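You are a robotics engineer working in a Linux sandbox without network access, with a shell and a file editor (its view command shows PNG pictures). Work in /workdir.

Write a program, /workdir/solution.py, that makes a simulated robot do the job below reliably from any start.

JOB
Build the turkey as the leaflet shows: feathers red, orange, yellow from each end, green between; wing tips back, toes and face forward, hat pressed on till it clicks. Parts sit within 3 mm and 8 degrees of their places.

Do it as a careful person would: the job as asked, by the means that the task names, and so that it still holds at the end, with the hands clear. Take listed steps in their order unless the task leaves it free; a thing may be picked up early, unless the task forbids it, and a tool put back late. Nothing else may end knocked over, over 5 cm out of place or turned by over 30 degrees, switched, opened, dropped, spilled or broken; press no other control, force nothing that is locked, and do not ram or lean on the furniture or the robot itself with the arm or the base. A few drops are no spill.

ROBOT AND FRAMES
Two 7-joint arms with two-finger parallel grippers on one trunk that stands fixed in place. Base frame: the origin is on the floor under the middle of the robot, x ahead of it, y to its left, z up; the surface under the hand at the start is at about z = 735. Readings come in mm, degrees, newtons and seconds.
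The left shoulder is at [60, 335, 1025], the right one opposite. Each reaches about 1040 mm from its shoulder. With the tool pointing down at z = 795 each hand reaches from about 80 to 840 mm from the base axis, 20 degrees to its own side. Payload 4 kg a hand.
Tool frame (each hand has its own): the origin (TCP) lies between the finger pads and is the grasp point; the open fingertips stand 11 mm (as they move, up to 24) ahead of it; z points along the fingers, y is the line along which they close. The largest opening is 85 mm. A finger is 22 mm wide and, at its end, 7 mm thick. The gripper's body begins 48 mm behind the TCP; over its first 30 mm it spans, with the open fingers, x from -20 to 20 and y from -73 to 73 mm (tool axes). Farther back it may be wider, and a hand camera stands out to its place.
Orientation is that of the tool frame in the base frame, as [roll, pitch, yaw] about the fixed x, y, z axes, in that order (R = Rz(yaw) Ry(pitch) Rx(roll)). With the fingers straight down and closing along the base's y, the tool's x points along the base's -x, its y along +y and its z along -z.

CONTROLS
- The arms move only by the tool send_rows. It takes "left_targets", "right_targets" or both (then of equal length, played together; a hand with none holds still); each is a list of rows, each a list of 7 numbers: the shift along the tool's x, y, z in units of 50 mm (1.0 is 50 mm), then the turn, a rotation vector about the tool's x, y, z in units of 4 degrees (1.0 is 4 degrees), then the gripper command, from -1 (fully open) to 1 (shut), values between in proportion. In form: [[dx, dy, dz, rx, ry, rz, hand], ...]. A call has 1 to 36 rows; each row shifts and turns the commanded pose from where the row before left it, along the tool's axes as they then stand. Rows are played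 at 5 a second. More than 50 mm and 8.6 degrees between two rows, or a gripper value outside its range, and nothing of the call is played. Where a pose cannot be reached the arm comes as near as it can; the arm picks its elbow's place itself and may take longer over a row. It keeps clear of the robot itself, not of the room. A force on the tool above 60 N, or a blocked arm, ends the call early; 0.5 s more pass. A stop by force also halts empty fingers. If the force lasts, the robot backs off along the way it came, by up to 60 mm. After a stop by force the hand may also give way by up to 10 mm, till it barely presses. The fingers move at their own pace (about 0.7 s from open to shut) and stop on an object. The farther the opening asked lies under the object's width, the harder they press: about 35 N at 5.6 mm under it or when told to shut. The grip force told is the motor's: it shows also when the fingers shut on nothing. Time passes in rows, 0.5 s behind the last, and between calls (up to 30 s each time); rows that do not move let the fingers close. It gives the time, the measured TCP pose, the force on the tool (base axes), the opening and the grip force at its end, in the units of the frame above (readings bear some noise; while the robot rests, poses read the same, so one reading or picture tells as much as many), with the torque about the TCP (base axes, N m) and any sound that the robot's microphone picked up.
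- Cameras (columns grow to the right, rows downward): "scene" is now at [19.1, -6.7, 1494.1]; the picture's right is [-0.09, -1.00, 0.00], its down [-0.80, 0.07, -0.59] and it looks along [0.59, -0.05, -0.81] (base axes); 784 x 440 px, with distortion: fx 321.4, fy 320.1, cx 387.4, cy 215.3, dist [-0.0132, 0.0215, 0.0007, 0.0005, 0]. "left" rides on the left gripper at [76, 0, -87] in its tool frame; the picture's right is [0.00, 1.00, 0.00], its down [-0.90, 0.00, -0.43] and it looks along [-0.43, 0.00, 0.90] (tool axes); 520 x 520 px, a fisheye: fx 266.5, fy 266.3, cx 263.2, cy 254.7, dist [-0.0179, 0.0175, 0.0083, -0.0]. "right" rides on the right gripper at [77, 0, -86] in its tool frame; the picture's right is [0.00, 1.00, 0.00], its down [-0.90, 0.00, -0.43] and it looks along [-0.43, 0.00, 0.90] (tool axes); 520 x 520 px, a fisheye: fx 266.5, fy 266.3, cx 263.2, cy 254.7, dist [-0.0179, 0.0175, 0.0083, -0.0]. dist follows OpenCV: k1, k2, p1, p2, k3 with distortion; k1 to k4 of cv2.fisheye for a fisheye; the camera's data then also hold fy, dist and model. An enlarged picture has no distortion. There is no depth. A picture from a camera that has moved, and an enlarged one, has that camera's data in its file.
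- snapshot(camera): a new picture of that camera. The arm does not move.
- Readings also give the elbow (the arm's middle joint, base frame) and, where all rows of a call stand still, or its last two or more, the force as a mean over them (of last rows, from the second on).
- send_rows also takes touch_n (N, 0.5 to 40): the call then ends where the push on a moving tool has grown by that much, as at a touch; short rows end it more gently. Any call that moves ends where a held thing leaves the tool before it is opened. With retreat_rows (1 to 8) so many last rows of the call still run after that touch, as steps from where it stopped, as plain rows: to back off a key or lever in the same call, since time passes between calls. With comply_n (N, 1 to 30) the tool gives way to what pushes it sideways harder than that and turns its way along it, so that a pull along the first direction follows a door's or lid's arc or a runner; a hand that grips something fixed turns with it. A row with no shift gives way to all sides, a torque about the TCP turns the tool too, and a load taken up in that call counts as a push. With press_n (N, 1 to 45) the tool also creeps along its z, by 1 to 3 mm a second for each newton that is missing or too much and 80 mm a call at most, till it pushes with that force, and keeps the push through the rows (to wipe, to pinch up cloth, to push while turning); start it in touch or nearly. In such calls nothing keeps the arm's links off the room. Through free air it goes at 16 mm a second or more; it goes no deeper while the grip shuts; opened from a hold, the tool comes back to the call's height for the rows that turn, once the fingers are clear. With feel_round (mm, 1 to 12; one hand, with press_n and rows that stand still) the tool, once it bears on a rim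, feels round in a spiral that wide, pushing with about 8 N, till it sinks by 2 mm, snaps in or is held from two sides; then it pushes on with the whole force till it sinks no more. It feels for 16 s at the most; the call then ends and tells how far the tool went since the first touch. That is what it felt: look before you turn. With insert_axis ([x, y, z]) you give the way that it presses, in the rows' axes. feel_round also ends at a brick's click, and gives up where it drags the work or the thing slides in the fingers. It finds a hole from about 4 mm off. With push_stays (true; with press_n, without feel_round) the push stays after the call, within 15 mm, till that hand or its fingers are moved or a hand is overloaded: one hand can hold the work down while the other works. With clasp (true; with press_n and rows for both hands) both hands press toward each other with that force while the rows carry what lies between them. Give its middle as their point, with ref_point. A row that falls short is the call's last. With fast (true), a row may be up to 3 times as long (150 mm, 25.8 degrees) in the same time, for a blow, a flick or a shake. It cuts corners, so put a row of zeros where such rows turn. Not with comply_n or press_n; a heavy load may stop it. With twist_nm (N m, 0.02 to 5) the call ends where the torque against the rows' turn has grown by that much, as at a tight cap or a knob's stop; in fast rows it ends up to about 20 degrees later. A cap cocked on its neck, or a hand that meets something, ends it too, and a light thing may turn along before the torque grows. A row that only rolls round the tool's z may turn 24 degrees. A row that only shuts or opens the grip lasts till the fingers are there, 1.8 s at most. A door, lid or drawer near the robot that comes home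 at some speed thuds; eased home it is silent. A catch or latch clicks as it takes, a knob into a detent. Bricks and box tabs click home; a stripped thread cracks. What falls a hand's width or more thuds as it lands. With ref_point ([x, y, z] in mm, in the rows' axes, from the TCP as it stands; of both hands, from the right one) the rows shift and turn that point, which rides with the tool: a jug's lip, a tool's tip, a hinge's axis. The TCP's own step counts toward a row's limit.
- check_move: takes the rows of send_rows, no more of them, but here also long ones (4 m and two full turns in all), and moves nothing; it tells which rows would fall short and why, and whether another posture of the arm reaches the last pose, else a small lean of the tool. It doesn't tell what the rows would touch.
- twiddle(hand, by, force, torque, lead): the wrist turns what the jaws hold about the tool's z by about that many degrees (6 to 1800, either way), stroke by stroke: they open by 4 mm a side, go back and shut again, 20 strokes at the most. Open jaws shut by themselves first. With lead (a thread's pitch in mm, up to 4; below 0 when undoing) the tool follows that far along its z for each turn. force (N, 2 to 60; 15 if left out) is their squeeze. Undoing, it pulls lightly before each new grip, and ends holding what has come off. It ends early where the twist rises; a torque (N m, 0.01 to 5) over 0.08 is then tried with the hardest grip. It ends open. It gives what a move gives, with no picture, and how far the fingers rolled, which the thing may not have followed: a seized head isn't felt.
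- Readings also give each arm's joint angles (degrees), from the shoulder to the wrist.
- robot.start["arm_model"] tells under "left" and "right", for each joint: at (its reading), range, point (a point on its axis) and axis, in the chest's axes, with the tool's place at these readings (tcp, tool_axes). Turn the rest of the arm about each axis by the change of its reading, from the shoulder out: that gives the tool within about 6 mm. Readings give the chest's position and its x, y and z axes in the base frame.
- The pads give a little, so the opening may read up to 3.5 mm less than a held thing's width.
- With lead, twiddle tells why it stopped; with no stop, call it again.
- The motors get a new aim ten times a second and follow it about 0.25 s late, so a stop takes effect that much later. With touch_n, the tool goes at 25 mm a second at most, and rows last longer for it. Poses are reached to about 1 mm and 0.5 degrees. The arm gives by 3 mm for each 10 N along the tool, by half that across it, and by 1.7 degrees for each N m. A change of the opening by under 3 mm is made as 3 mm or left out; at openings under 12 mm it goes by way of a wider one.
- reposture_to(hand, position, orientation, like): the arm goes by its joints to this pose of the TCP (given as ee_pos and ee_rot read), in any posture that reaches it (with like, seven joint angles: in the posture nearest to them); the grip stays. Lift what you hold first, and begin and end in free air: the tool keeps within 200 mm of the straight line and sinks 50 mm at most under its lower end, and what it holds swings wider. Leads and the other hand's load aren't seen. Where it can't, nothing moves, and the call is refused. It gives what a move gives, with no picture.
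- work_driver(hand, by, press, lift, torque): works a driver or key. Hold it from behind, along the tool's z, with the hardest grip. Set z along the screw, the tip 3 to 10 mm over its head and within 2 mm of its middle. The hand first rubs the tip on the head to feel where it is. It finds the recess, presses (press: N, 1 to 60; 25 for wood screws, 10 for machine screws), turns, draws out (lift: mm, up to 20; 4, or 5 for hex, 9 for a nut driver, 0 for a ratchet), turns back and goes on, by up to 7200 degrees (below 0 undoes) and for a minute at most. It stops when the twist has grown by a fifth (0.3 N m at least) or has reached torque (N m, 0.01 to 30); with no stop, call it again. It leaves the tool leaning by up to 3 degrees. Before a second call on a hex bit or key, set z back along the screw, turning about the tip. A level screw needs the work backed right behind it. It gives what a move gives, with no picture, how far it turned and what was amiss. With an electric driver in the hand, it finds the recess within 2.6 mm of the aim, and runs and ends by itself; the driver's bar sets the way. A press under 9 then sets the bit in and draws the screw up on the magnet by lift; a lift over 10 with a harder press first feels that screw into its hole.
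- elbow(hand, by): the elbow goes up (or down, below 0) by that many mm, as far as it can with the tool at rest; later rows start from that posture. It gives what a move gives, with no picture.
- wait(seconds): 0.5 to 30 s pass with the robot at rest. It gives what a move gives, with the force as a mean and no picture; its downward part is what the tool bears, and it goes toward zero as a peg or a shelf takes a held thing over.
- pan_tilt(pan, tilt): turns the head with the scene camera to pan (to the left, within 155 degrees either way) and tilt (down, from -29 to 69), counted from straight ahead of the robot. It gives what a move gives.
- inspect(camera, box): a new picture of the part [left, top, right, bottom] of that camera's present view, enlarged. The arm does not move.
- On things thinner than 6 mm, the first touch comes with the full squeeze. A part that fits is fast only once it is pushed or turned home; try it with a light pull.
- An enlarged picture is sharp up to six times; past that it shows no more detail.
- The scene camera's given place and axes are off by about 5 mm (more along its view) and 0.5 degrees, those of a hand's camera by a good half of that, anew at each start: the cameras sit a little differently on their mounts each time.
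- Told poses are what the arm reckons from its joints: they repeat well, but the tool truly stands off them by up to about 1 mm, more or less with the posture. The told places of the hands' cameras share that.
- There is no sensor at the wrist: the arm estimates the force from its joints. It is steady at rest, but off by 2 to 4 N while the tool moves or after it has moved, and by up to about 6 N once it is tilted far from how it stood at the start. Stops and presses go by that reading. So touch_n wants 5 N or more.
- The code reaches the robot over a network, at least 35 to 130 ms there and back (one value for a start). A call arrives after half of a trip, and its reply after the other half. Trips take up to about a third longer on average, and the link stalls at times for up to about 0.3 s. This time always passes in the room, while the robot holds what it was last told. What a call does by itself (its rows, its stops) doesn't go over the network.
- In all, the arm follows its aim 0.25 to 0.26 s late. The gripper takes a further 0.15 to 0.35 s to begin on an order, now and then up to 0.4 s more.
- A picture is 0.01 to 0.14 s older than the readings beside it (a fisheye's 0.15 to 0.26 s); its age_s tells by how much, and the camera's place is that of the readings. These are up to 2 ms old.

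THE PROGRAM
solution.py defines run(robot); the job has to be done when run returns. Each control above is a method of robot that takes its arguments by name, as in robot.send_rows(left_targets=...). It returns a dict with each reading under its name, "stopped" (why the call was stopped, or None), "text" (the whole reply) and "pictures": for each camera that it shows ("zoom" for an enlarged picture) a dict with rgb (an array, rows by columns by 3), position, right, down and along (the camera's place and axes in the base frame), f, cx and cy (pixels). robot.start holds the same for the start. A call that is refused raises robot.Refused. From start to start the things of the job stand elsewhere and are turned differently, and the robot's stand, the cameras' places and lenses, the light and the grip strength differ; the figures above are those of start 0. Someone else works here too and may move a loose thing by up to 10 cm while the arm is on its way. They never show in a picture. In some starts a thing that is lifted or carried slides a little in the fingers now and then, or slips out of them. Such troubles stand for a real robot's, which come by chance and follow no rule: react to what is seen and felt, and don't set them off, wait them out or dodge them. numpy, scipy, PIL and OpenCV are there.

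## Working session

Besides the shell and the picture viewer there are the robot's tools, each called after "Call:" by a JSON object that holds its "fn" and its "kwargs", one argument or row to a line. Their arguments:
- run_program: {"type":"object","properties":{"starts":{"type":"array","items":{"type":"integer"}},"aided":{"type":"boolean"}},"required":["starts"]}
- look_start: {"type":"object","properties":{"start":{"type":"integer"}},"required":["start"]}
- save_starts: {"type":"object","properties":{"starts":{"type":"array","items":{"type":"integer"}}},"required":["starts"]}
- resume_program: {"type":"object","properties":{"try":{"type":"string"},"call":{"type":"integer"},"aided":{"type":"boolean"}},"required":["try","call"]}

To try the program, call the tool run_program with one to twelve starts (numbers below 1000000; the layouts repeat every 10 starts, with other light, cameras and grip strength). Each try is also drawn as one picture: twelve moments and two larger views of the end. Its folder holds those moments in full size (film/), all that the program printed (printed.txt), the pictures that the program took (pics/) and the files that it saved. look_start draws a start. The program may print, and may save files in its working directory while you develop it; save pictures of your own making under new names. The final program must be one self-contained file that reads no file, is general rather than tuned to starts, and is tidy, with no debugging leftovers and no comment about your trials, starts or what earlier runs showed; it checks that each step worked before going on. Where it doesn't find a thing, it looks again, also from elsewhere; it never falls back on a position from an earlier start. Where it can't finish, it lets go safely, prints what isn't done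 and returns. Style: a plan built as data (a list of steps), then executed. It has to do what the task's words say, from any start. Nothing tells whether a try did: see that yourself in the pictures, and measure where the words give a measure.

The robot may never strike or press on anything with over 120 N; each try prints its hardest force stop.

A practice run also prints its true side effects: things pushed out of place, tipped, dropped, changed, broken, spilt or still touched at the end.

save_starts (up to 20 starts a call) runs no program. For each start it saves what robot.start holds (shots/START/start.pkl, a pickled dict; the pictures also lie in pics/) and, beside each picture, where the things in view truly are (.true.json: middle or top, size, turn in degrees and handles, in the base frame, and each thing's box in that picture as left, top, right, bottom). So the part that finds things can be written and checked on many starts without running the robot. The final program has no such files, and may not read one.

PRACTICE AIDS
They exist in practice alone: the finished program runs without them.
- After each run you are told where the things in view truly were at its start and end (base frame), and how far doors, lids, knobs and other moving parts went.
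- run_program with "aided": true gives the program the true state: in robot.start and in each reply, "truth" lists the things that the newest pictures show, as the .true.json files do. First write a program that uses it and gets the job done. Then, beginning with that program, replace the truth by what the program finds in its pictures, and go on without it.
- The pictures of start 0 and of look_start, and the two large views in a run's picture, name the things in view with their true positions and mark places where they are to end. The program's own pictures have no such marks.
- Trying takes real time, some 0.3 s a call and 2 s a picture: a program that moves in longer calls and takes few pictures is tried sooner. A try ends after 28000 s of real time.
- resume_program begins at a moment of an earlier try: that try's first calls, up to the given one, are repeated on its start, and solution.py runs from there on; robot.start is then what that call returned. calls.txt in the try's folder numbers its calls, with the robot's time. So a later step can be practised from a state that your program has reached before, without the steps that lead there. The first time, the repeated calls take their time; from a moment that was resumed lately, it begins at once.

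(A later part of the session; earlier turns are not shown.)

Call:
{"fn": "run_program", "kwargs": {
  "starts": [32,33,34,35]
}}

```text
start 32: the program ran to its end; ended at 1566 s after 681 calls; force stops 0; side effects: none; picture: runs/033_start32/film.png
truly, at the start (base frame, mm): log slice middle [668.0, 42.0, 768.0], turned 82.0 degrees; tail block middle [745.0, 223.0, 789.0], turned -74.0 degrees; tail feather middle [573.0, 281.0, 788.0], turned -97.0 degrees; tail feather middle [626.0, 253.0, 788.0], turned -97.0 degrees; tail feather middle [568.0, 238.0, 788.0], turned -97.0 degrees; tail feather middle [621.0, 209.0, 788.0], turned -97.0 degrees; tail feather middle [637.0, 340.0, 788.0], turned -97.0 degrees; tail feather middle [578.0, 325.0, 788.0], turned -97.0 degrees; tail feather middle [631.0, 296.0, 788.0], turned -97.0 degrees; turkey foot middle [471.0, -155.0, 740.0], turned -178.0 degrees; leg bead middle [536.0, -147.0, 744.0], turned 1.0 degrees; turkey wing middle [794.0, -288.0, 751.0], turned -21.0 degrees; turkey foot middle [679.0, -255.0, 740.0], turned 62.0 degrees; leg bead middle [917.0, -130.0, 744.0], turned 69.0 degrees; turkey wing middle [692.0, -338.0, 751.0], turned 44.0 degrees; turkey body middle [613.0, -146.0, 774.0], turned -110.0 degrees
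truly, at the end (base frame, mm): log slice middle [450.0, -48.0, 768.0], turned -111.0 degrees; tail block middle [493.0, -64.0, 799.0], turned -110.0 degrees; tail feather middle [465.0, -141.0, 831.0], turned 70.0 degrees; tail feather middle [471.0, -123.0, 859.0], turned -110.0 degrees; tail feather middle [481.0, -97.0, 878.0], turned -110.0 degrees; tail feather middle [493.0, -65.0, 885.0], turned -110.0 degrees; tail feather middle [505.0, -31.0, 878.0], turned -110.0 degrees; tail feather middle [514.0, -5.0, 859.0], turned 70.0 degrees; tail feather middle [521.0, 12.0, 831.0], turned 70.0 degrees; turkey foot middle [416.0, -53.0, 762.0], turned -111.0 degrees; leg bead middle [427.0, -57.0, 776.0], turned -125.0 degrees; turkey wing middle [433.0, -79.0, 812.0], turned -20.0 degrees; turkey foot middle [427.0, -21.0, 762.0], turned -111.0 degrees; turkey wing middle [457.0, -12.0, 812.0], turned -20.0 degrees; turkey body middle [434.0, -41.0, 824.0], turned -110.0 degrees; frilled collar middle [434.0, -41.0, 845.0], turned 160.0 degrees
Setback: the foot has shifted too far in the fingers.
Setback: the bead can't be got at where it lies.
Setback: the wing slipped out of the fingers.
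Setback: the wing has shifted too far in the fingers.
Setback: the jaws did not shut squarely on the wing.
Setback: the collar slipped out of the fingers.
The turkey is built.

start 33: the program ran to its end; ended at 604 s after 188 calls; force stops 0; side effects: none; picture: runs/033_start33/film.png
truly, at the start (base frame, mm): log slice middle [630.0, 51.0, 768.0], turned -85.0 degrees; tail block middle [717.0, 340.0, 789.0], turned -83.0 degrees; tail feather middle [586.0, 251.0, 788.0], turned -74.0 degrees; tail feather middle [646.0, 245.0, 788.0], turned -74.0 degrees; tail feather middle [598.0, 208.0, 788.0], turned -74.0 degrees; tail feather middle [658.0, 202.0, 788.0], turned -74.0 degrees; tail feather middle [622.0, 329.0, 788.0], turned -74.0 degrees; tail feather middle [574.0, 293.0, 788.0], turned -74.0 degrees; tail feather middle [634.0, 287.0, 788.0], turned -74.0 degrees; turkey foot middle [707.0, -242.0, 740.0], turned 76.0 degrees; leg bead middle [858.0, -145.0, 744.0], turned 132.0 degrees; turkey wing middle [466.0, 20.0, 751.0], turned -153.0 degrees; turkey foot middle [803.0, -236.0, 740.0], turned 166.0 degrees; leg bead middle [607.0, -257.0, 744.0], turned -143.0 degrees; turkey wing middle [551.0, -274.0, 751.0], turned 118.0 degrees; turkey body middle [737.0, -367.0, 774.0], turned -147.0 degrees
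truly, at the end (base frame, mm): log slice middle [630.0, 51.0, 768.0], turned -85.0 degrees; tail block middle [717.0, 340.0, 789.0], turned -83.0 degrees; tail feather middle [586.0, 251.0, 788.0], turned -74.0 degrees; tail feather middle [646.0, 245.0, 788.0], turned -74.0 degrees; tail feather middle [598.0, 208.0, 788.0], turned -74.0 degrees; tail feather middle [658.0, 202.0, 788.0], turned -74.0 degrees; tail feather middle [622.0, 329.0, 788.0], turned -74.0 degrees; tail feather middle [574.0, 293.0, 788.0], turned -74.0 degrees; tail feather middle [634.0, 287.0, 788.0], turned -74.0 degrees; turkey foot middle [707.0, -242.0, 740.0], turned 76.0 degrees; leg bead middle [858.0, -145.0, 744.0], turned 132.0 degrees; turkey wing middle [466.0, 20.0, 751.0], turned -153.0 degrees; turkey foot middle [803.0, -236.0, 740.0], turned 166.0 degrees; leg bead middle [607.0, -257.0, 744.0], turned -143.0 degrees; turkey wing middle [551.0, -274.0, 751.0], turned 118.0 degrees; turkey body middle [737.0, -367.0, 774.0], turned -147.0 degrees
Stopped: the log slice is nowhere to be seen.
Not done: log slice, tail block, feather 1, feather 7, feather 2, feather 6, feather 3, feather 5, feather 4, right foot, left foot, right bead, left bead, body, right wing, left wing, collar, head, hat.

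start 34: the program ran to its end; ended at 950 s after 441 calls; force stops 0; side effects: none; picture: runs/033_start34/film.png
truly, at the start (base frame, mm): log slice middle [623.0, -74.0, 768.0], turned -109.0 degrees; tail block middle [732.0, 288.0, 789.0], turned -93.0 degrees; tail feather middle [450.0, 184.0, 788.0], turned -56.0 degrees; tail feather middle [509.0, 197.0, 788.0], turned -56.0 degrees; tail feather middle [475.0, 147.0, 788.0], turned -56.0 degrees; tail feather middle [534.0, 160.0, 788.0], turned -56.0 degrees; tail feather middle [461.0, 270.0, 788.0], turned -56.0 degrees; tail feather middle [426.0, 221.0, 788.0], turned -56.0 degrees; tail feather middle [485.0, 233.0, 788.0], turned -56.0 degrees; turkey foot middle [545.0, -226.0, 740.0], turned 101.0 degrees; leg bead middle [637.0, -419.0, 744.0], turned 132.0 degrees; turkey wing middle [444.0, -55.0, 751.0], turned 97.0 degrees; turkey foot middle [699.0, -357.0, 740.0], turned 163.0 degrees; leg bead middle [551.0, -352.0, 744.0], turned 153.0 degrees; turkey wing middle [632.0, -260.0, 751.0], turned -161.0 degrees; turkey body middle [467.0, -394.0, 774.0], turned 90.0 degrees
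truly, at the end (base frame, mm): log slice middle [451.0, -109.0, 768.0], turned -118.0 degrees; tail block middle [492.0, -131.0, 799.0], turned -118.0 degrees; tail feather middle [453.0, -203.0, 831.0], turned 62.0 degrees; tail feather middle [462.0, -187.0, 859.0], turned 62.0 degrees; tail feather middle [475.0, -162.0, 878.0], turned 62.0 degrees; tail feather middle [492.0, -131.0, 885.0], turned -118.0 degrees; tail feather middle [509.0, -100.0, 878.0], turned 62.0 degrees; tail feather middle [522.0, -76.0, 859.0], turned -118.0 degrees; tail feather middle [530.0, -59.0, 831.0], turned 62.0 degrees; turkey foot middle [432.0, -80.0, 762.0], turned -117.0 degrees; leg bead middle [427.0, -116.0, 776.0], turned -42.0 degrees; turkey wing middle [463.0, -75.0, 812.0], turned -28.0 degrees; turkey foot middle [415.0, -109.0, 762.0], turned -118.0 degrees; leg bead middle [443.0, -86.0, 776.0], turned 156.0 degrees; turkey wing middle [430.0, -137.0, 812.0], turned -28.0 degrees; turkey body middle [435.0, -101.0, 824.0], turned -118.0 degrees
The turkey is built.

start 35: the program ran to its end; ended at 1021 s after 450 calls; force stops 0; side effects: none; picture: runs/033_start35/film.png
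truly, at the start (base frame, mm): log slice middle [718.0, -160.0, 768.0], turned -176.0 degrees; tail block middle [800.0, 181.0, 789.0], turned -80.0 degrees; tail feather middle [669.0, 150.0, 788.0], turned -102.0 degrees; tail feather middle [719.0, 117.0, 788.0], turned -102.0 degrees; tail feather middle [660.0, 107.0, 788.0], turned -102.0 degrees; tail feather middle [710.0, 74.0, 788.0], turned -102.0 degrees; tail feather middle [737.0, 203.0, 788.0], turned -102.0 degrees; tail feather middle [678.0, 193.0, 788.0], turned -102.0 degrees; tail feather middle [728.0, 160.0, 788.0], turned -102.0 degrees; turkey foot middle [754.0, -422.0, 740.0], turned 59.0 degrees; leg bead middle [689.0, -576.0, 744.0], turned 149.0 degrees; turkey wing middle [946.0, -366.0, 751.0], turned -154.0 degrees; turkey foot middle [753.0, -354.0, 740.0], turned 150.0 degrees; leg bead middle [826.0, -376.0, 744.0], turned 143.0 degrees; turkey wing middle [662.0, -397.0, 751.0], turned 90.0 degrees; turkey body middle [564.0, 67.0, 774.0], turned 63.0 degrees
truly, at the end (base frame, mm): log slice middle [489.0, 52.0, 768.0], turned -99.0 degrees; tail block middle [534.0, 45.0, 799.0], turned -99.0 degrees; tail feather middle [521.0, -35.0, 831.0], turned 81.0 degrees; tail feather middle [524.0, -17.0, 859.0], turned 81.0 degrees; tail feather middle [528.0, 10.0, 878.0], turned -99.0 degrees; tail feather middle [534.0, 45.0, 885.0], turned -99.0 degrees; tail feather middle [540.0, 80.0, 878.0], turned -99.0 degrees; tail feather middle [544.0, 107.0, 859.0], turned 81.0 degrees; tail feather middle [547.0, 125.0, 831.0], turned 81.0 degrees; turkey foot middle [456.0, 40.0, 762.0], turned -98.0 degrees; leg bead middle [468.0, 39.0, 776.0], turned 159.0 degrees; turkey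 wing middle [477.0, 19.0, 812.0], turned -9.0 degrees; turkey foot middle [460.0, 74.0, 762.0], turned -99.0 degrees; leg bead middle [473.0, 72.0, 776.0], turned 117.0 degrees; turkey wing middle [488.0, 88.0, 812.0], turned -9.0 degrees; turkey body middle [471.0, 55.0, 824.0], turned -99.0 degrees
The turkey is built.
```

View /workdir/runs/033_start32/film.png

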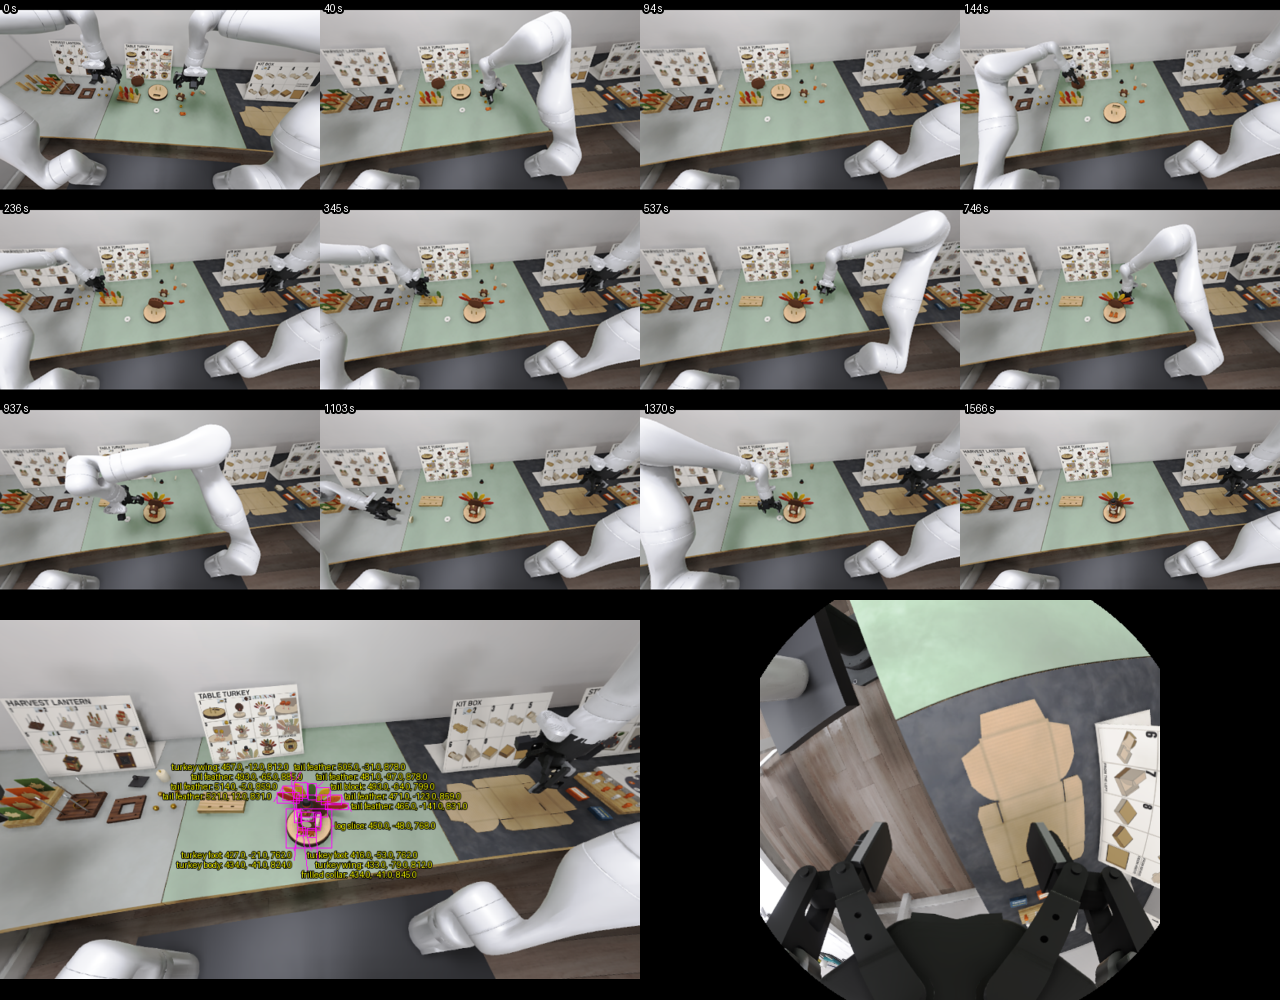

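View /workdir/runs/033_start33/film.png

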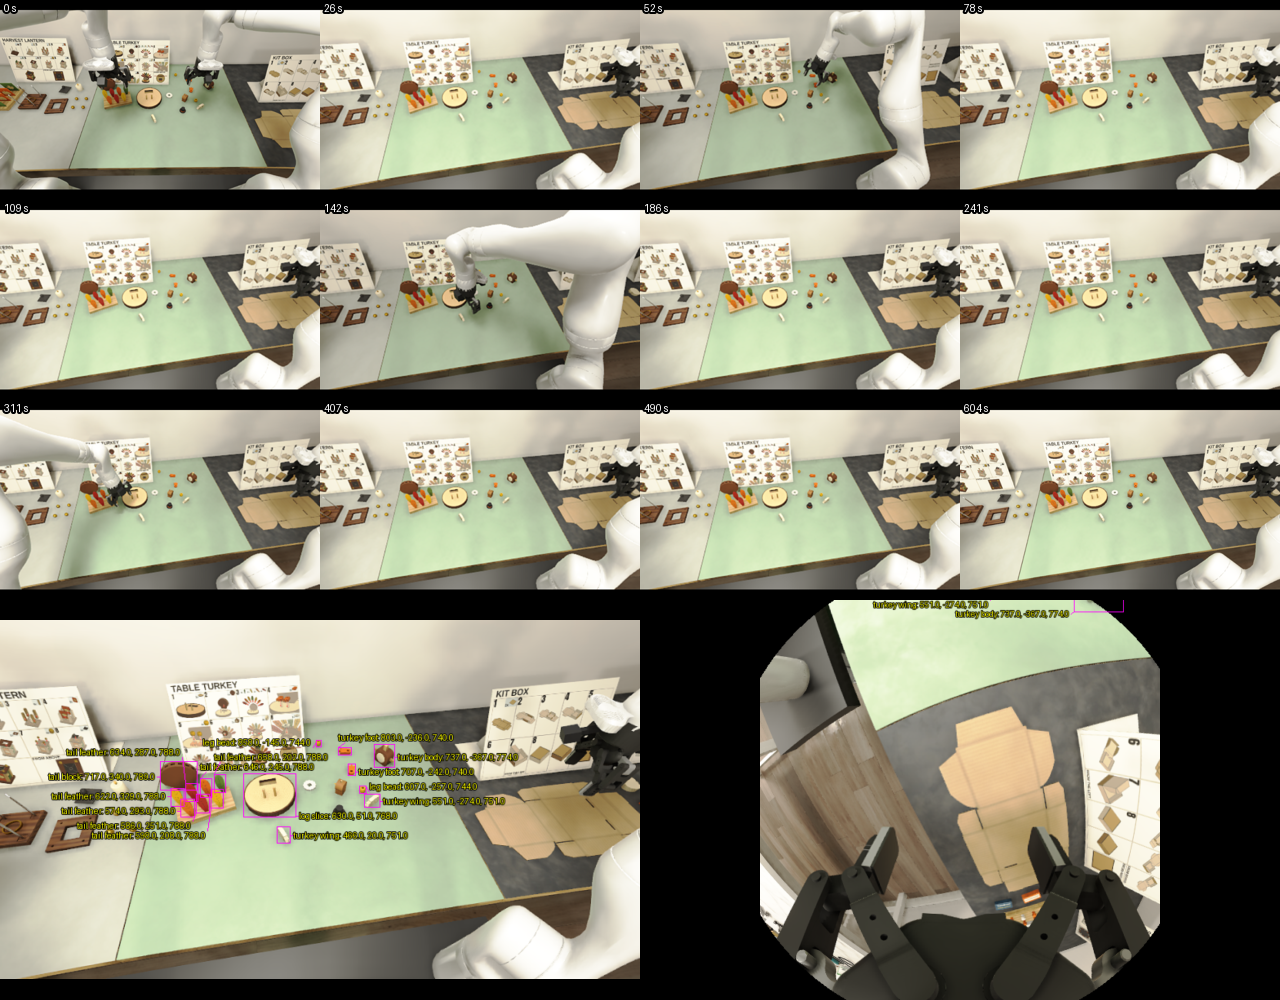

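```bash
cd /workdir && cat src/i_bench.py src/j_crew.py; ls runs/033_start33 runs/033_start33/pics | head -30
```

```text
# ----------------------------------------------------------------------------- what is where

GLIMPSED, SEEN, SURE = 0.12, 0.25, 0.4
KIT = [step.kind for step in PLAN]
SEARCH_ORDER = [LOG, BLOCK, BODY, HEAD, HAT, FOOT, BEAD, WING, COLLAR, *FEATHERS.values()]


def yaws_of(kind, rest, step=12):
    """Turns about the vertical that cover all the looks of a part that lies this way up."""
    return np.arange(0, 360 / sum((rest @ twin)[2] @ rest[2] > 0.999 for twin in kind.twins), step)


def upright_poses(kind, spot):
    return [standing(kind, np.eye(4), yaw, spot, TABLE) for yaw in yaws_of(kind, np.eye(4))]


class Bench:
    """What is known of the table: the mat, the leaflet, the rack, the loose parts and the built ones."""

    def __init__(self, plain):
        mask = mat_mask(plain, TABLE)
        self.mat = mat_outline(mask, TABLE)
        _, self.leaflet = recognise(LEAFLET, [plain], [leaflet_pose(mask, self.mat, TABLE)], [], 10)
        self.rack, self.loose, self.built, self.clicked = [], [], {}, set()
        self.site, self.last_loss = None, np.r_[self.mat.mean(0), TABLE]

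    @property
    def things(self):
        return [self.leaflet] + self.rack[:1] + self.loose + self.turkey

    @property
    def turkey(self):
        return list(self.built.values())

    def without(self, *parts):
        return [thing for thing in self.things if thing not in parts]

    def missing(self, kind):
        return KIT.count(kind) - sum(thing.kind is kind for thing in self.things)

    def forget(self, part):
        self.last_loss = part.middle
        self.rack, self.loose = ([thing for thing in things if thing is not part] for things in (self.rack, self.loose))

    # --- finding things

    def on_mat(self, points):
        return inside_by(self.mat, points) > 8

    def any_poses(self, kind, spot):
        """All the ways a part could lie at a spot: on the table, or on the log or the rack if they are there."""
        floors = [TABLE] + [TABLE + top for thing in self.things for base, top in ((LOG, LOG_TOP), (RACK, RACK_TOP))
                            if thing.kind is base and norm(thing.cloud[:, :2] - spot[:2]).min() < 15]
        return [standing(kind, rest, yaw, spot, floor)
                for floor in floors for rest, _ in kind.rests for yaw in yaws_of(kind, rest)]

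    def homes(self, kind, things):
        """The seats and slots into which a part may have fallen, if none of the things is in them."""
        poses = [self.seat_of(step) for step in PLAN if step.kind is kind and step.host in self.built]
        if kind in FEATHERS.values():
            poses += [rack.pose @ shift(x, y, RACK_FLOOR) for rack in self.rack[:1] for x, y in RACK_SLOTS]
        return [pose for pose in poses if all(norm(thing.pose[:3, 3] - pose[:3, 3]) > 4 for thing in things)]

    def possible(self, part, things):
        """Whether a part could lie like this: resting with nothing reaching into it, or on a peg or in a hole."""
        planes = ConvexHull(part.kind.mesh.vertices).equations
        depth = (apply(inverse(part.pose), clouds(things)) @ planes[:, :3].T + planes[:, 3]).max(1)
        rests = abs(part.cloud[:, 2].min() - TABLE) < 4 or depth.min() < 3
        return bool(rests and (depth < -2.5).sum() < 6 or self.step_under(part)
                    or any(norm(home[:3, 3] - part.pose[:3, 3]) < 6 for home in self.homes(part.kind, things)))

    def matches(self, guess, views, arm):
        """The rated ways in which a part may lie near a guess: leaning like it, at rest, or in a seat or slot."""
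        kind, things = guess.kind, self.without(guess)
        homes = [pose for pose in self.homes(kind, things) if norm(Thing(kind, pose).middle - guess.middle) < 35]
        found = [recognise(kind, views, [guess.pose], things + arm, 15, may_lean=True),
                 *(recognise(kind, views, [pose], things + arm, 4) for pose in homes),
                 *(recognise(kind, views, self.any_poses(kind, guess.middle), things + arm, 30, 8, may_lean)
                   for may_lean in (False, True))]
        return [match for match in found if self.possible(match[1], things)]

    def best_of(self, matches, least):
        """The things that are rated high enough and are not yet known, best first."""
        chosen = []
        for rating, thing in sorted(matches, key=lambda match: -match[0]):
            twins = [other for other in self.things if other.kind is thing.kind]
            if rating > least and all(norm(thing.middle - other.middle) > 10 for other in chosen + twins):
                chosen.append(thing)
        return chosen

    def standing_ones(self, kind, view, count):
        """The best matches for a part that stands upright anywhere on the mat."""
        spots = sightings(kind, view, self.things, TABLE, self.on_mat, count + 3)
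        return self.best_of([recognise(kind, [view], upright_poses(kind, spot), self.things, 0.7 * kind.mesh.radius)
                             for spot in spots], SEEN)[:count]

    def guesses(self, kind, view, hand):
        """Whatever may be the part, lying in any way, best first."""
        scene = self.things + hand
        matches = [recognise(kind, [view], [pose], scene, 8) for pose in self.homes(kind, self.things)]
        for spot in sightings(kind, view, scene, TABLE, self.on_mat, 4, on_things=True):
            matches.append(recognise(kind, [view], self.any_poses(kind, spot), scene, 0.7 * kind.mesh.radius + 5))
        return self.best_of([match for match in matches if self.possible(match[1], self.things)], GLIMPSED)

    def find_rack(self, view):
        """Adds the rack and the feathers in it, told apart by their hues."""
        for full in self.standing_ones(FULL_RACK, view, 1):
            feathers = [Thing(FEATHERS["orange"], full.pose @ shift(x, y, RACK_FLOOR)) for x, y in RACK_SLOTS]
            hues = [hue_of(feather, view, feathers) for feather in feathers]
            colours = sorted(FEATHER_COLOURS, key=list(FEATHERS).index)
            feathers = [Thing(FEATHERS[colour], feathers[slot].pose) for slot, colour in zip(np.argsort(hues), colours)]
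            self.rack = [Thing(RACK, full.pose)] + feathers
            self.loose += feathers

    def search(self, view):
        """Adds the parts that stand in view and are not yet known."""
        for kind in SEARCH_ORDER:
            if kind is BLOCK and not self.rack:
                self.find_rack(view)
            if self.missing(kind) and kind not in FEATHERS.values():
                self.loose += self.standing_ones(kind, view, self.missing(kind))

    def review(self, view):
        """Follows whatever has been pushed or moved since it was last seen."""
        for group in filter(None, (self.turkey, self.rack)):
            whole, scene = joined(group), self.without(*group)
            rating, seen = recognise(whole.kind, [view], [whole.pose], scene, 15)
            if rating < SURE:
                rating, seen = recognise(whole.kind, [view], upright_poses(whole.kind, whole.middle), scene, 130)
            if rating > SEEN and max(gap(whole.kind, whole.pose, seen.pose)) > 6:
                for thing in group:
                    thing.pose = seen.pose @ inverse(whole.pose) @ thing.pose
        for part in [part for part in self.loose if part not in self.rack and part.upright]:
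            if recognise(part.kind, [view], [part.pose], self.without(part), 12)[0] < SEEN:
                self.loose.remove(part)
                self.loose += self.standing_ones(part.kind, view, 1) or [part]

    # --- the turkey

    def seat_of(self, step):
        return self.built[step.host].pose @ step.seat

    def misfit(self, part, step):
        """How far a part is short of its seat, how far beside it, and by what angle it is turned from it."""
        seat = self.seat_of(step) @ nudge(step.sag)
        off = difference(seat, part.kind.nearest(part.pose, seat))
        return -off[:3] @ step.push, norm(np.cross(off[:3], step.push)), norm(off[3:])

    def step_under(self, part):
        """The open step on whose peg or in whose hole a loose part sits, if any."""
        for step in PLAN:
            if step.kind is part.kind and step.host in self.built and step.name not in self.built:
                short, beside, _ = self.misfit(part, step)
                if beside < 6 and -12 < short < step.depth + 2:
                    return step
        return None

    def way_out(self, part):
        """The shift that frees a loose part: off its peg or out of its hole if it is on one, else up."""
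        if step := self.step_under(part):
            return self.seat_of(step)[:3, :3] @ step.push * (self.misfit(part, step)[0] - step.depth - STANDOFF)
        return UP * LIFT

    def carried_by(self, name):
        """A built part and all that sits on it."""
        return [self.built[name]] + [thing for step in PLAN if step.host == name and step.name in self.built
                                     for thing in self.carried_by(step.name)]

    def turkey_plays(self):
        """How the log may have slid, and each built part within its seat; the parts start out square in their seats."""
        plays = []
        for step in PLAN:
            if step.name in self.built:
                thing = self.built[step.name]
                if step.host:
                    thing.pose = self.seat_of(step) @ nudge(step.sag)
                spread = (0.4, 0.4, 0.3, 0.5, 0.7, 1.5) if step.host else (2, 2, 0.6, 0.15, 0.15, 2)
                plays.append(Play(self.carried_by(step.name), thing.pose, spread))
        return plays

    # --- making room

    def in_the_way(self, site):
        """The things that the turkey would cover or hem in at this site."""
        def crowded(thing):
            x, y, _ = apply(inverse(site), thing.cloud).T
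            return min(np.hypot(x, y).min() - 120, np.hypot(np.maximum(abs(x) - 125, 0), y - SLOT_Y).min() - 70) < 0
        return [thing for thing in self.things if thing.kind is not LOG and crowded(thing)]

    def choose_site(self):
        """Where to build: within easy reach of both arms, off the table's edge, with little in the way."""
        def site_at(x, y):
            return shift(x, y, TABLE) @ turn(z=math.degrees(math.atan2(y, x)) - 105)

        def cost(site):
            blocking = sum(1 if thing in self.loose else 20 for thing in self.in_the_way(site))
            tall = clouds(thing for thing in self.things if thing.kind in (RACK, BLOCK))
            tail = apply(site, [(x, SLOT_Y, 0) for x in (-125, 0, 125)])
            nearness = np.maximum(150 - norm(tall[:, None, :2] - tail[:, :2]).min(initial=150), 0) / 20
            brink = max(220 - inside_by(self.mat, site[:2, 3]), 0) / 40
            return blocking + nearness + brink ** 2 + (norm(site[:2, 3] - (440, -20)) / 90) ** 2

        self.site = min((site_at(x, y) for x in range(390, 531, 20) for y in range(-110, 91, 20)), key=cost)

    def free_spot(self, part, arms):
        """An open spot on the mat, within easy reach of these arms and not far from the part."""
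        spots = np.array(list(itertools.product(range(300, 760, 25), range(-650, 500, 25))), float)
        turkey = apply(self.site, [(x, SLOT_Y, 0) for x in range(-125, 126, 25)] + level(circle(84), 0))
        others = np.r_[clouds(self.without(part))[::5, :2], turkey[:, :2]]
        space = np.minimum(cKDTree(others).query(spots)[0], inside_by(self.mat, spots) - 50) - part.kind.mesh.radius
        reach = np.array([norm(spots - arm.shoulder[:2]) for arm in arms])
        cost = (90 - space).clip(0) / 10 + (reach.max(0) - 600).clip(0) / 15 + (400 - reach.min(0)).clip(0) / 15
        return spots[(cost + norm(spots - part.middle[:2]) / 300).argmin()]


# ----------------------------------------------------------------------------- moving and looking

PARK_JOINTS = [-69, 18, -31, 88, 10, 76, 107]


class Crew:
    """The two arms and the three cameras, at work among the things on the table."""

    def __init__(self, robot):
        self.link = Link(robot)
        self.arms = [Arm(self.link, side) for side in ("left", "right")]
        self.cameras = {arm: Camera(self.link, arm.side, arm) for arm in self.arms}
        self.head = self.bench = None

    # --- getting about

    def other(self, arm):
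        return self.arms[1 - self.arms.index(arm)]

    def travel(self, arm, goal, alone=True):
        """Moves the arm, and what it holds, clear of everything to a pose; if alone, the other arm makes way first."""
        if alone:
            self.park(self.other(arm))
        things = (self.bench.without(arm.load.part) if arm.load else self.bench.things) + self.other(arm).gripper
        if arm.flipped and norm(difference(arm.pose, goal)) > 150:
            self.stow(arm)
        try:
            arm.move(*Pilot(arm, goal, things, self.bench.mat).route())
        except Cornered:
            self.stow(arm)
            arm.move(*Pilot(arm, goal, things, self.bench.mat).route())

    def park(self, *arms):
        for arm in arms:
            if not arm.parked:
                self.travel(arm, arm.park, alone=False)

    def stow(self, arm):
        """Lifts the hand over everything and swings the arm by its joints into the posture from which it works."""
        if (rise := arm.park[2, 3] - arm.pose[2, 3]) > 20:
            arm.play(arm.glide(arm.pose, within_reach(arm, shift(z=rise) @ arm.pose), 0.7))
        angles = Rotation.from_matrix(arm.park[:3, :3]).as_euler("xyz", degrees=True)
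        swing = functools.partial(self.link.call, "reposture_to", hand=arm.side, position=arm.park[:3, 3].tolist(),
                                  orientation=angles.tolist(), like=PARK_JOINTS)
        try:
            swing()
        except Setback:
            arm.play(arm.glide(arm.pose, arm.park, 0.7))
            swing()

    # --- taking stock

    def take_stock(self):
        """Finds the things on the table, finds out how the hands' cameras sit, and chooses where to build."""
        for arm in self.arms:
            self.stow(arm)
        self.link.call("pan_tilt", pan=-8, tilt=52)
        self.link.call("snapshot", camera="scene")
        self.head = Camera(self.link, "scene")
        self.bench = Bench(self.head.plain)
        self.bench.search(self.overview())
        for arm in self.arms:
            for x, y in ((370, 200), (420, 330), (380, 40)):
                self.travel(arm, tool_pose((x, y * arm.outward, 950), 30 * arm.outward))
                if self.cameras[arm].calibrate():
                    break
        self.find_missing()
        self.bench.choose_site()

    def find_missing(self):
        for kind in SEARCH_ORDER:
            while self.bench.missing(kind) and self.seek(kind):
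                pass

    def overview(self):
        self.park(*self.arms)
        return self.head.panorama(np.array(level(self.bench.mat, TABLE) + level(self.bench.mat, TABLE + 150)))

    def vantages(self, focus, points, elevation, distance):
        """The nearer arm that has a view of the points, and its poses for that; lower and farther if need be."""
        for lower, farther in ((0, 0), (15, 40), (25, 120), (30, 240)):
            for arm in sorted(self.arms, key=lambda arm: norm(focus - arm.shoulder)):
                if found := self.cameras[arm].vantages(focus, points, self.bench.things, max(elevation - lower, 30),
                                                       distance + farther):
                    return arm, found
        return None, []

    def look_from(self, arm, tool, focus, radius):
        arm.opening = FULL_WIDTH
        self.travel(arm, tool)
        return self.cameras[arm].look(focus, radius)

    def lookouts(self):
        """Views of the table and the hand that shows in them: from the head, then from above, patch by patch."""
        yield self.overview(), []
        bench, loss = self.bench, np.r_[self.bench.last_loss[:2], TABLE]
        spots = np.array([(x, y, TABLE) for x in range(330, 1000, 190) for y in range(-660, 500, 190)], float)
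        spots = sorted(spots[inside_by(bench.mat, spots) > -20], key=lambda spot: norm(spot - loss))
        for spot, elevation in [(loss, 80), (loss, 50)] + [(spot, 70) for spot in spots]:
            arm, vantages = self.vantages(spot, spot + level(circle(40, n=8) + circle(100, n=16), 25), elevation, 330)
            if vantages:
                yield self.look_from(arm, vantages[0][1], spot, 170), arm.gripper

    def examine(self, guess):
        """Looks closely at a supposed part from two sides; gives it as it truly lies, or None."""
        kind, bench = guess.kind, self.bench
        arm, vantages = self.vantages(guess.middle, guess.cloud[::len(kind.cloud) // 40], 60, 170 + kind.mesh.radius)
        if not vantages:
            return None
        aside = [vantage for vantage in vantages if abs(wrap(vantage[0] - vantages[0][0])) > 50]
        views = [self.look_from(arm, tool, guess.middle, kind.mesh.radius + 45) for _, tool in vantages[:1] + aside[:1]]
        return next(iter(bench.best_of(bench.matches(guess, views, []), SURE)), None)

    def seek(self, kind):
        """Looks for a part everywhere, however it may lie; whether one was found."""
        bench, refuted = self.bench, []
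        for view, hand in self.lookouts():
            if kind in FEATHERS.values() and not bench.rack:
                bench.find_rack(view)
                if bench.rack:
                    return True
                continue
            for guess in bench.guesses(kind, view, hand)[:2]:
                if all(norm(guess.middle - spot) > 20 for spot in refuted):
                    if part := self.examine(guess):
                        bench.loose.append(part)
                        return True
                    refuted.append(guess.middle)
        return False

    # --- looking closely

    def locate(self, arm, part):
        """Finds a part and its neighbours again with the hand that hovers over it."""
        bench, kind = self.bench, part.kind
        view, others = self.cameras[arm].look(part.middle, kind.mesh.radius + 70), bench.without(part) + arm.gripper
        if part in bench.rack:
            scene = others + [part]
            fit([view], [Play(bench.rack, shift(*part.middle), (8, 8, 0.1, 0.1, 0.1, 2))], scene, (20, 8, 3))
            fit([view], [Play(bench.rack, shift(*part.middle), (1, 1, 0.1, 0.1, 0.1, 1)),
                         Play([part], part.pose, (0.3, 0.3, 0.2, 1, 1, 1))], scene, (3, 1.2))
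            if support(bench.rack[0], [view], scene) < SEEN:
                raise Setback("the rack is not where it was seen")
            rating, seen = support(part, [view], scene), part
        elif part.upright and part.cloud[:, 2].min() < TABLE + 3:
            poses = upright_poses(kind, part.middle)
            poses = [pose for pose in poses if not kind.has_face or gap(kind, pose, part.pose)[1] < 90]
            rating, seen = recognise(kind, [view], poses, others, 30)
        else:
            views = [view, self.head.look(part.middle, kind.mesh.radius + 50)]
            rating, seen = max(bench.matches(part, views, arm.shape), key=lambda match: match[0], default=(0, part))
        if rating < (SEEN + SURE) / 2:
            raise Lost(part, "is not where it was seen")
        part.pose = kind.nearest(seen.pose, part.pose)
        for thing in bench.loose:
            if thing is not part and thing not in bench.rack and norm(thing.middle - part.middle) < 130:
                rating, seen = recognise(thing.kind, [view], [thing.pose], bench.without(thing) + arm.gripper, 20)
                if rating > SURE:
                    thing.pose = seen.pose

    def tie_head(self, arm, part):
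        """Finds how the head's camera sits, from a part whose place the hand's camera has just told."""
        view = self.head.look(part.middle, part.kind.mesh.radius + 25)
        scene = self.bench.things + arm.shape
        fit([view], [Play([part], part.pose, (0.01,) * 6)], scene, (25, 10, 4, 1.5))
        if support(part, [view], scene) > SURE:
            self.head.adopt(view, (1, 1, 2, 0.05, 0.05, 0.2))

    def views_of(self, arm, focus, radius=75):
        """Views of a point, and the things in them: from this hand, the head once it is tied, the other hand if out."""
        views, scene = [self.cameras[arm].look(focus, radius)], self.bench.things
        if self.bench.built:
            views.append(self.head.look(focus, radius + 15))
        other = self.other(arm)
        if not other.parked:
            views.append(replace(self.cameras[other].look(focus, radius), spread=(1.5, 1.5, 1.5, 0.3, 0.3, 0.3)))
            scene += other.shape
        return views, scene + arm.shape

    def fit_turkey(self, views, scene):
        """Follows the turkey as a whole, if it has slid a little."""
        turkey = self.bench.turkey
        fit(views, [Play(turkey, turkey[0].pose, (6, 6, 0.3, 0.1, 0.1, 4))], scene, (14, 6))

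    def measure(self, part, views, scene, frame, spread, widest, at_turkey):
        """Fits a part that is off by about spread, or at worst by widest; gives the share of its edges that show."""
        if at_turkey:
            self.fit_turkey(views, scene)
        else:
            views = steady(views)
        for _ in range(2):
            plays = self.bench.turkey_plays() if at_turkey else []
            fit(views, plays + [Play([part], frame, spread)], scene, (5, 2.5, 1.2))
            if not refit(part, views, scene, frame, widest):
                break
        return support(part, views, scene)

    def second_eye(self, arm, focus, reached):
        """Brings the other hand's camera to where it sees from the side what this arm does, up to the pose reached."""
        helper = self.other(arm)
        if helper.parked:
            points = clouds([arm.load.part] + self.bench.turkey)
            near = points[norm(points - focus) < 24][::4]
            things = self.bench.things + arm.gripper + [Thing(thing.kind, reached) for thing in arm.gripper]
            for _, tool in self.cameras[helper].vantages(focus, near, things, 25, 240):
                apart = (helper.wrist(tool) - arm.wrist(arm.pose))[1] * helper.outward
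                if apart > 130:
                    helper.opening = FULL_WIDTH
                    return self.travel(helper, tool, alone=False)
        return None

    def inspect(self):
        """Looks the turkey over from both sides. Gives the steps that are amiss, each with its part if that shows."""
        bench, views, amiss = self.bench, [], {}
        log = bench.turkey[0].pose
        focus, front = apply(log, (0, 0, 90)), heading(log) - 90
        for arm in self.arms:
            vantages = self.cameras[arm].vantages(focus, np.array([focus]), bench.things[:1], 45, 330)
            if vantages:
                _, tool = min(vantages, key=lambda vantage: abs(wrap(vantage[0] - front + 35 * arm.outward)))
                views.append(replace(self.look_from(arm, tool, focus, 135), spread=(1, 1, 1, 0.25, 0.25, 0.25)))
        self.park(*self.arms)
        views.append(self.head.look(focus, 150))
        self.fit_turkey(views, bench.things)
        fit(views, bench.turkey_plays(), bench.things, (5, 2.5, 1.2))
        for step in PLAN[1:]:
            part = bench.built.get(step.name)
            if part and evidence(part, views, bench.things)[1] > 60:
                if support(part, views, bench.things) < 0.55:
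                    refit(part, views, bench.things, part.pose, step.play(5, 8))
                tell_apart(part, views, bench.things)
                short, beside, angle = bench.misfit(part, step)
                if support(part, views, bench.things) < SEEN:
                    amiss[step] = None
                elif math.hypot(short, beside) > 2.8 or angle > 7.5:
                    amiss[step] = part
        return amiss


runs/033_start33:
calls.txt
film
film.png
pics
printed.txt
solution.py

runs/033_start33/pics:
000_left.json
000_left.png
000_right.json
000_right.png
000_scene.json
000_scene.png
006_scene.json
006_scene.png
007_zoom.json
007_zoom.png
008_zoom.json
008_zoom.png
009_zoom.json
009_zoom.png
010_zoom.json
010_zoom.png
013_zoom.json
013_zoom.png
017_zoom.json
017_zoom.png
020_zoom.json
```

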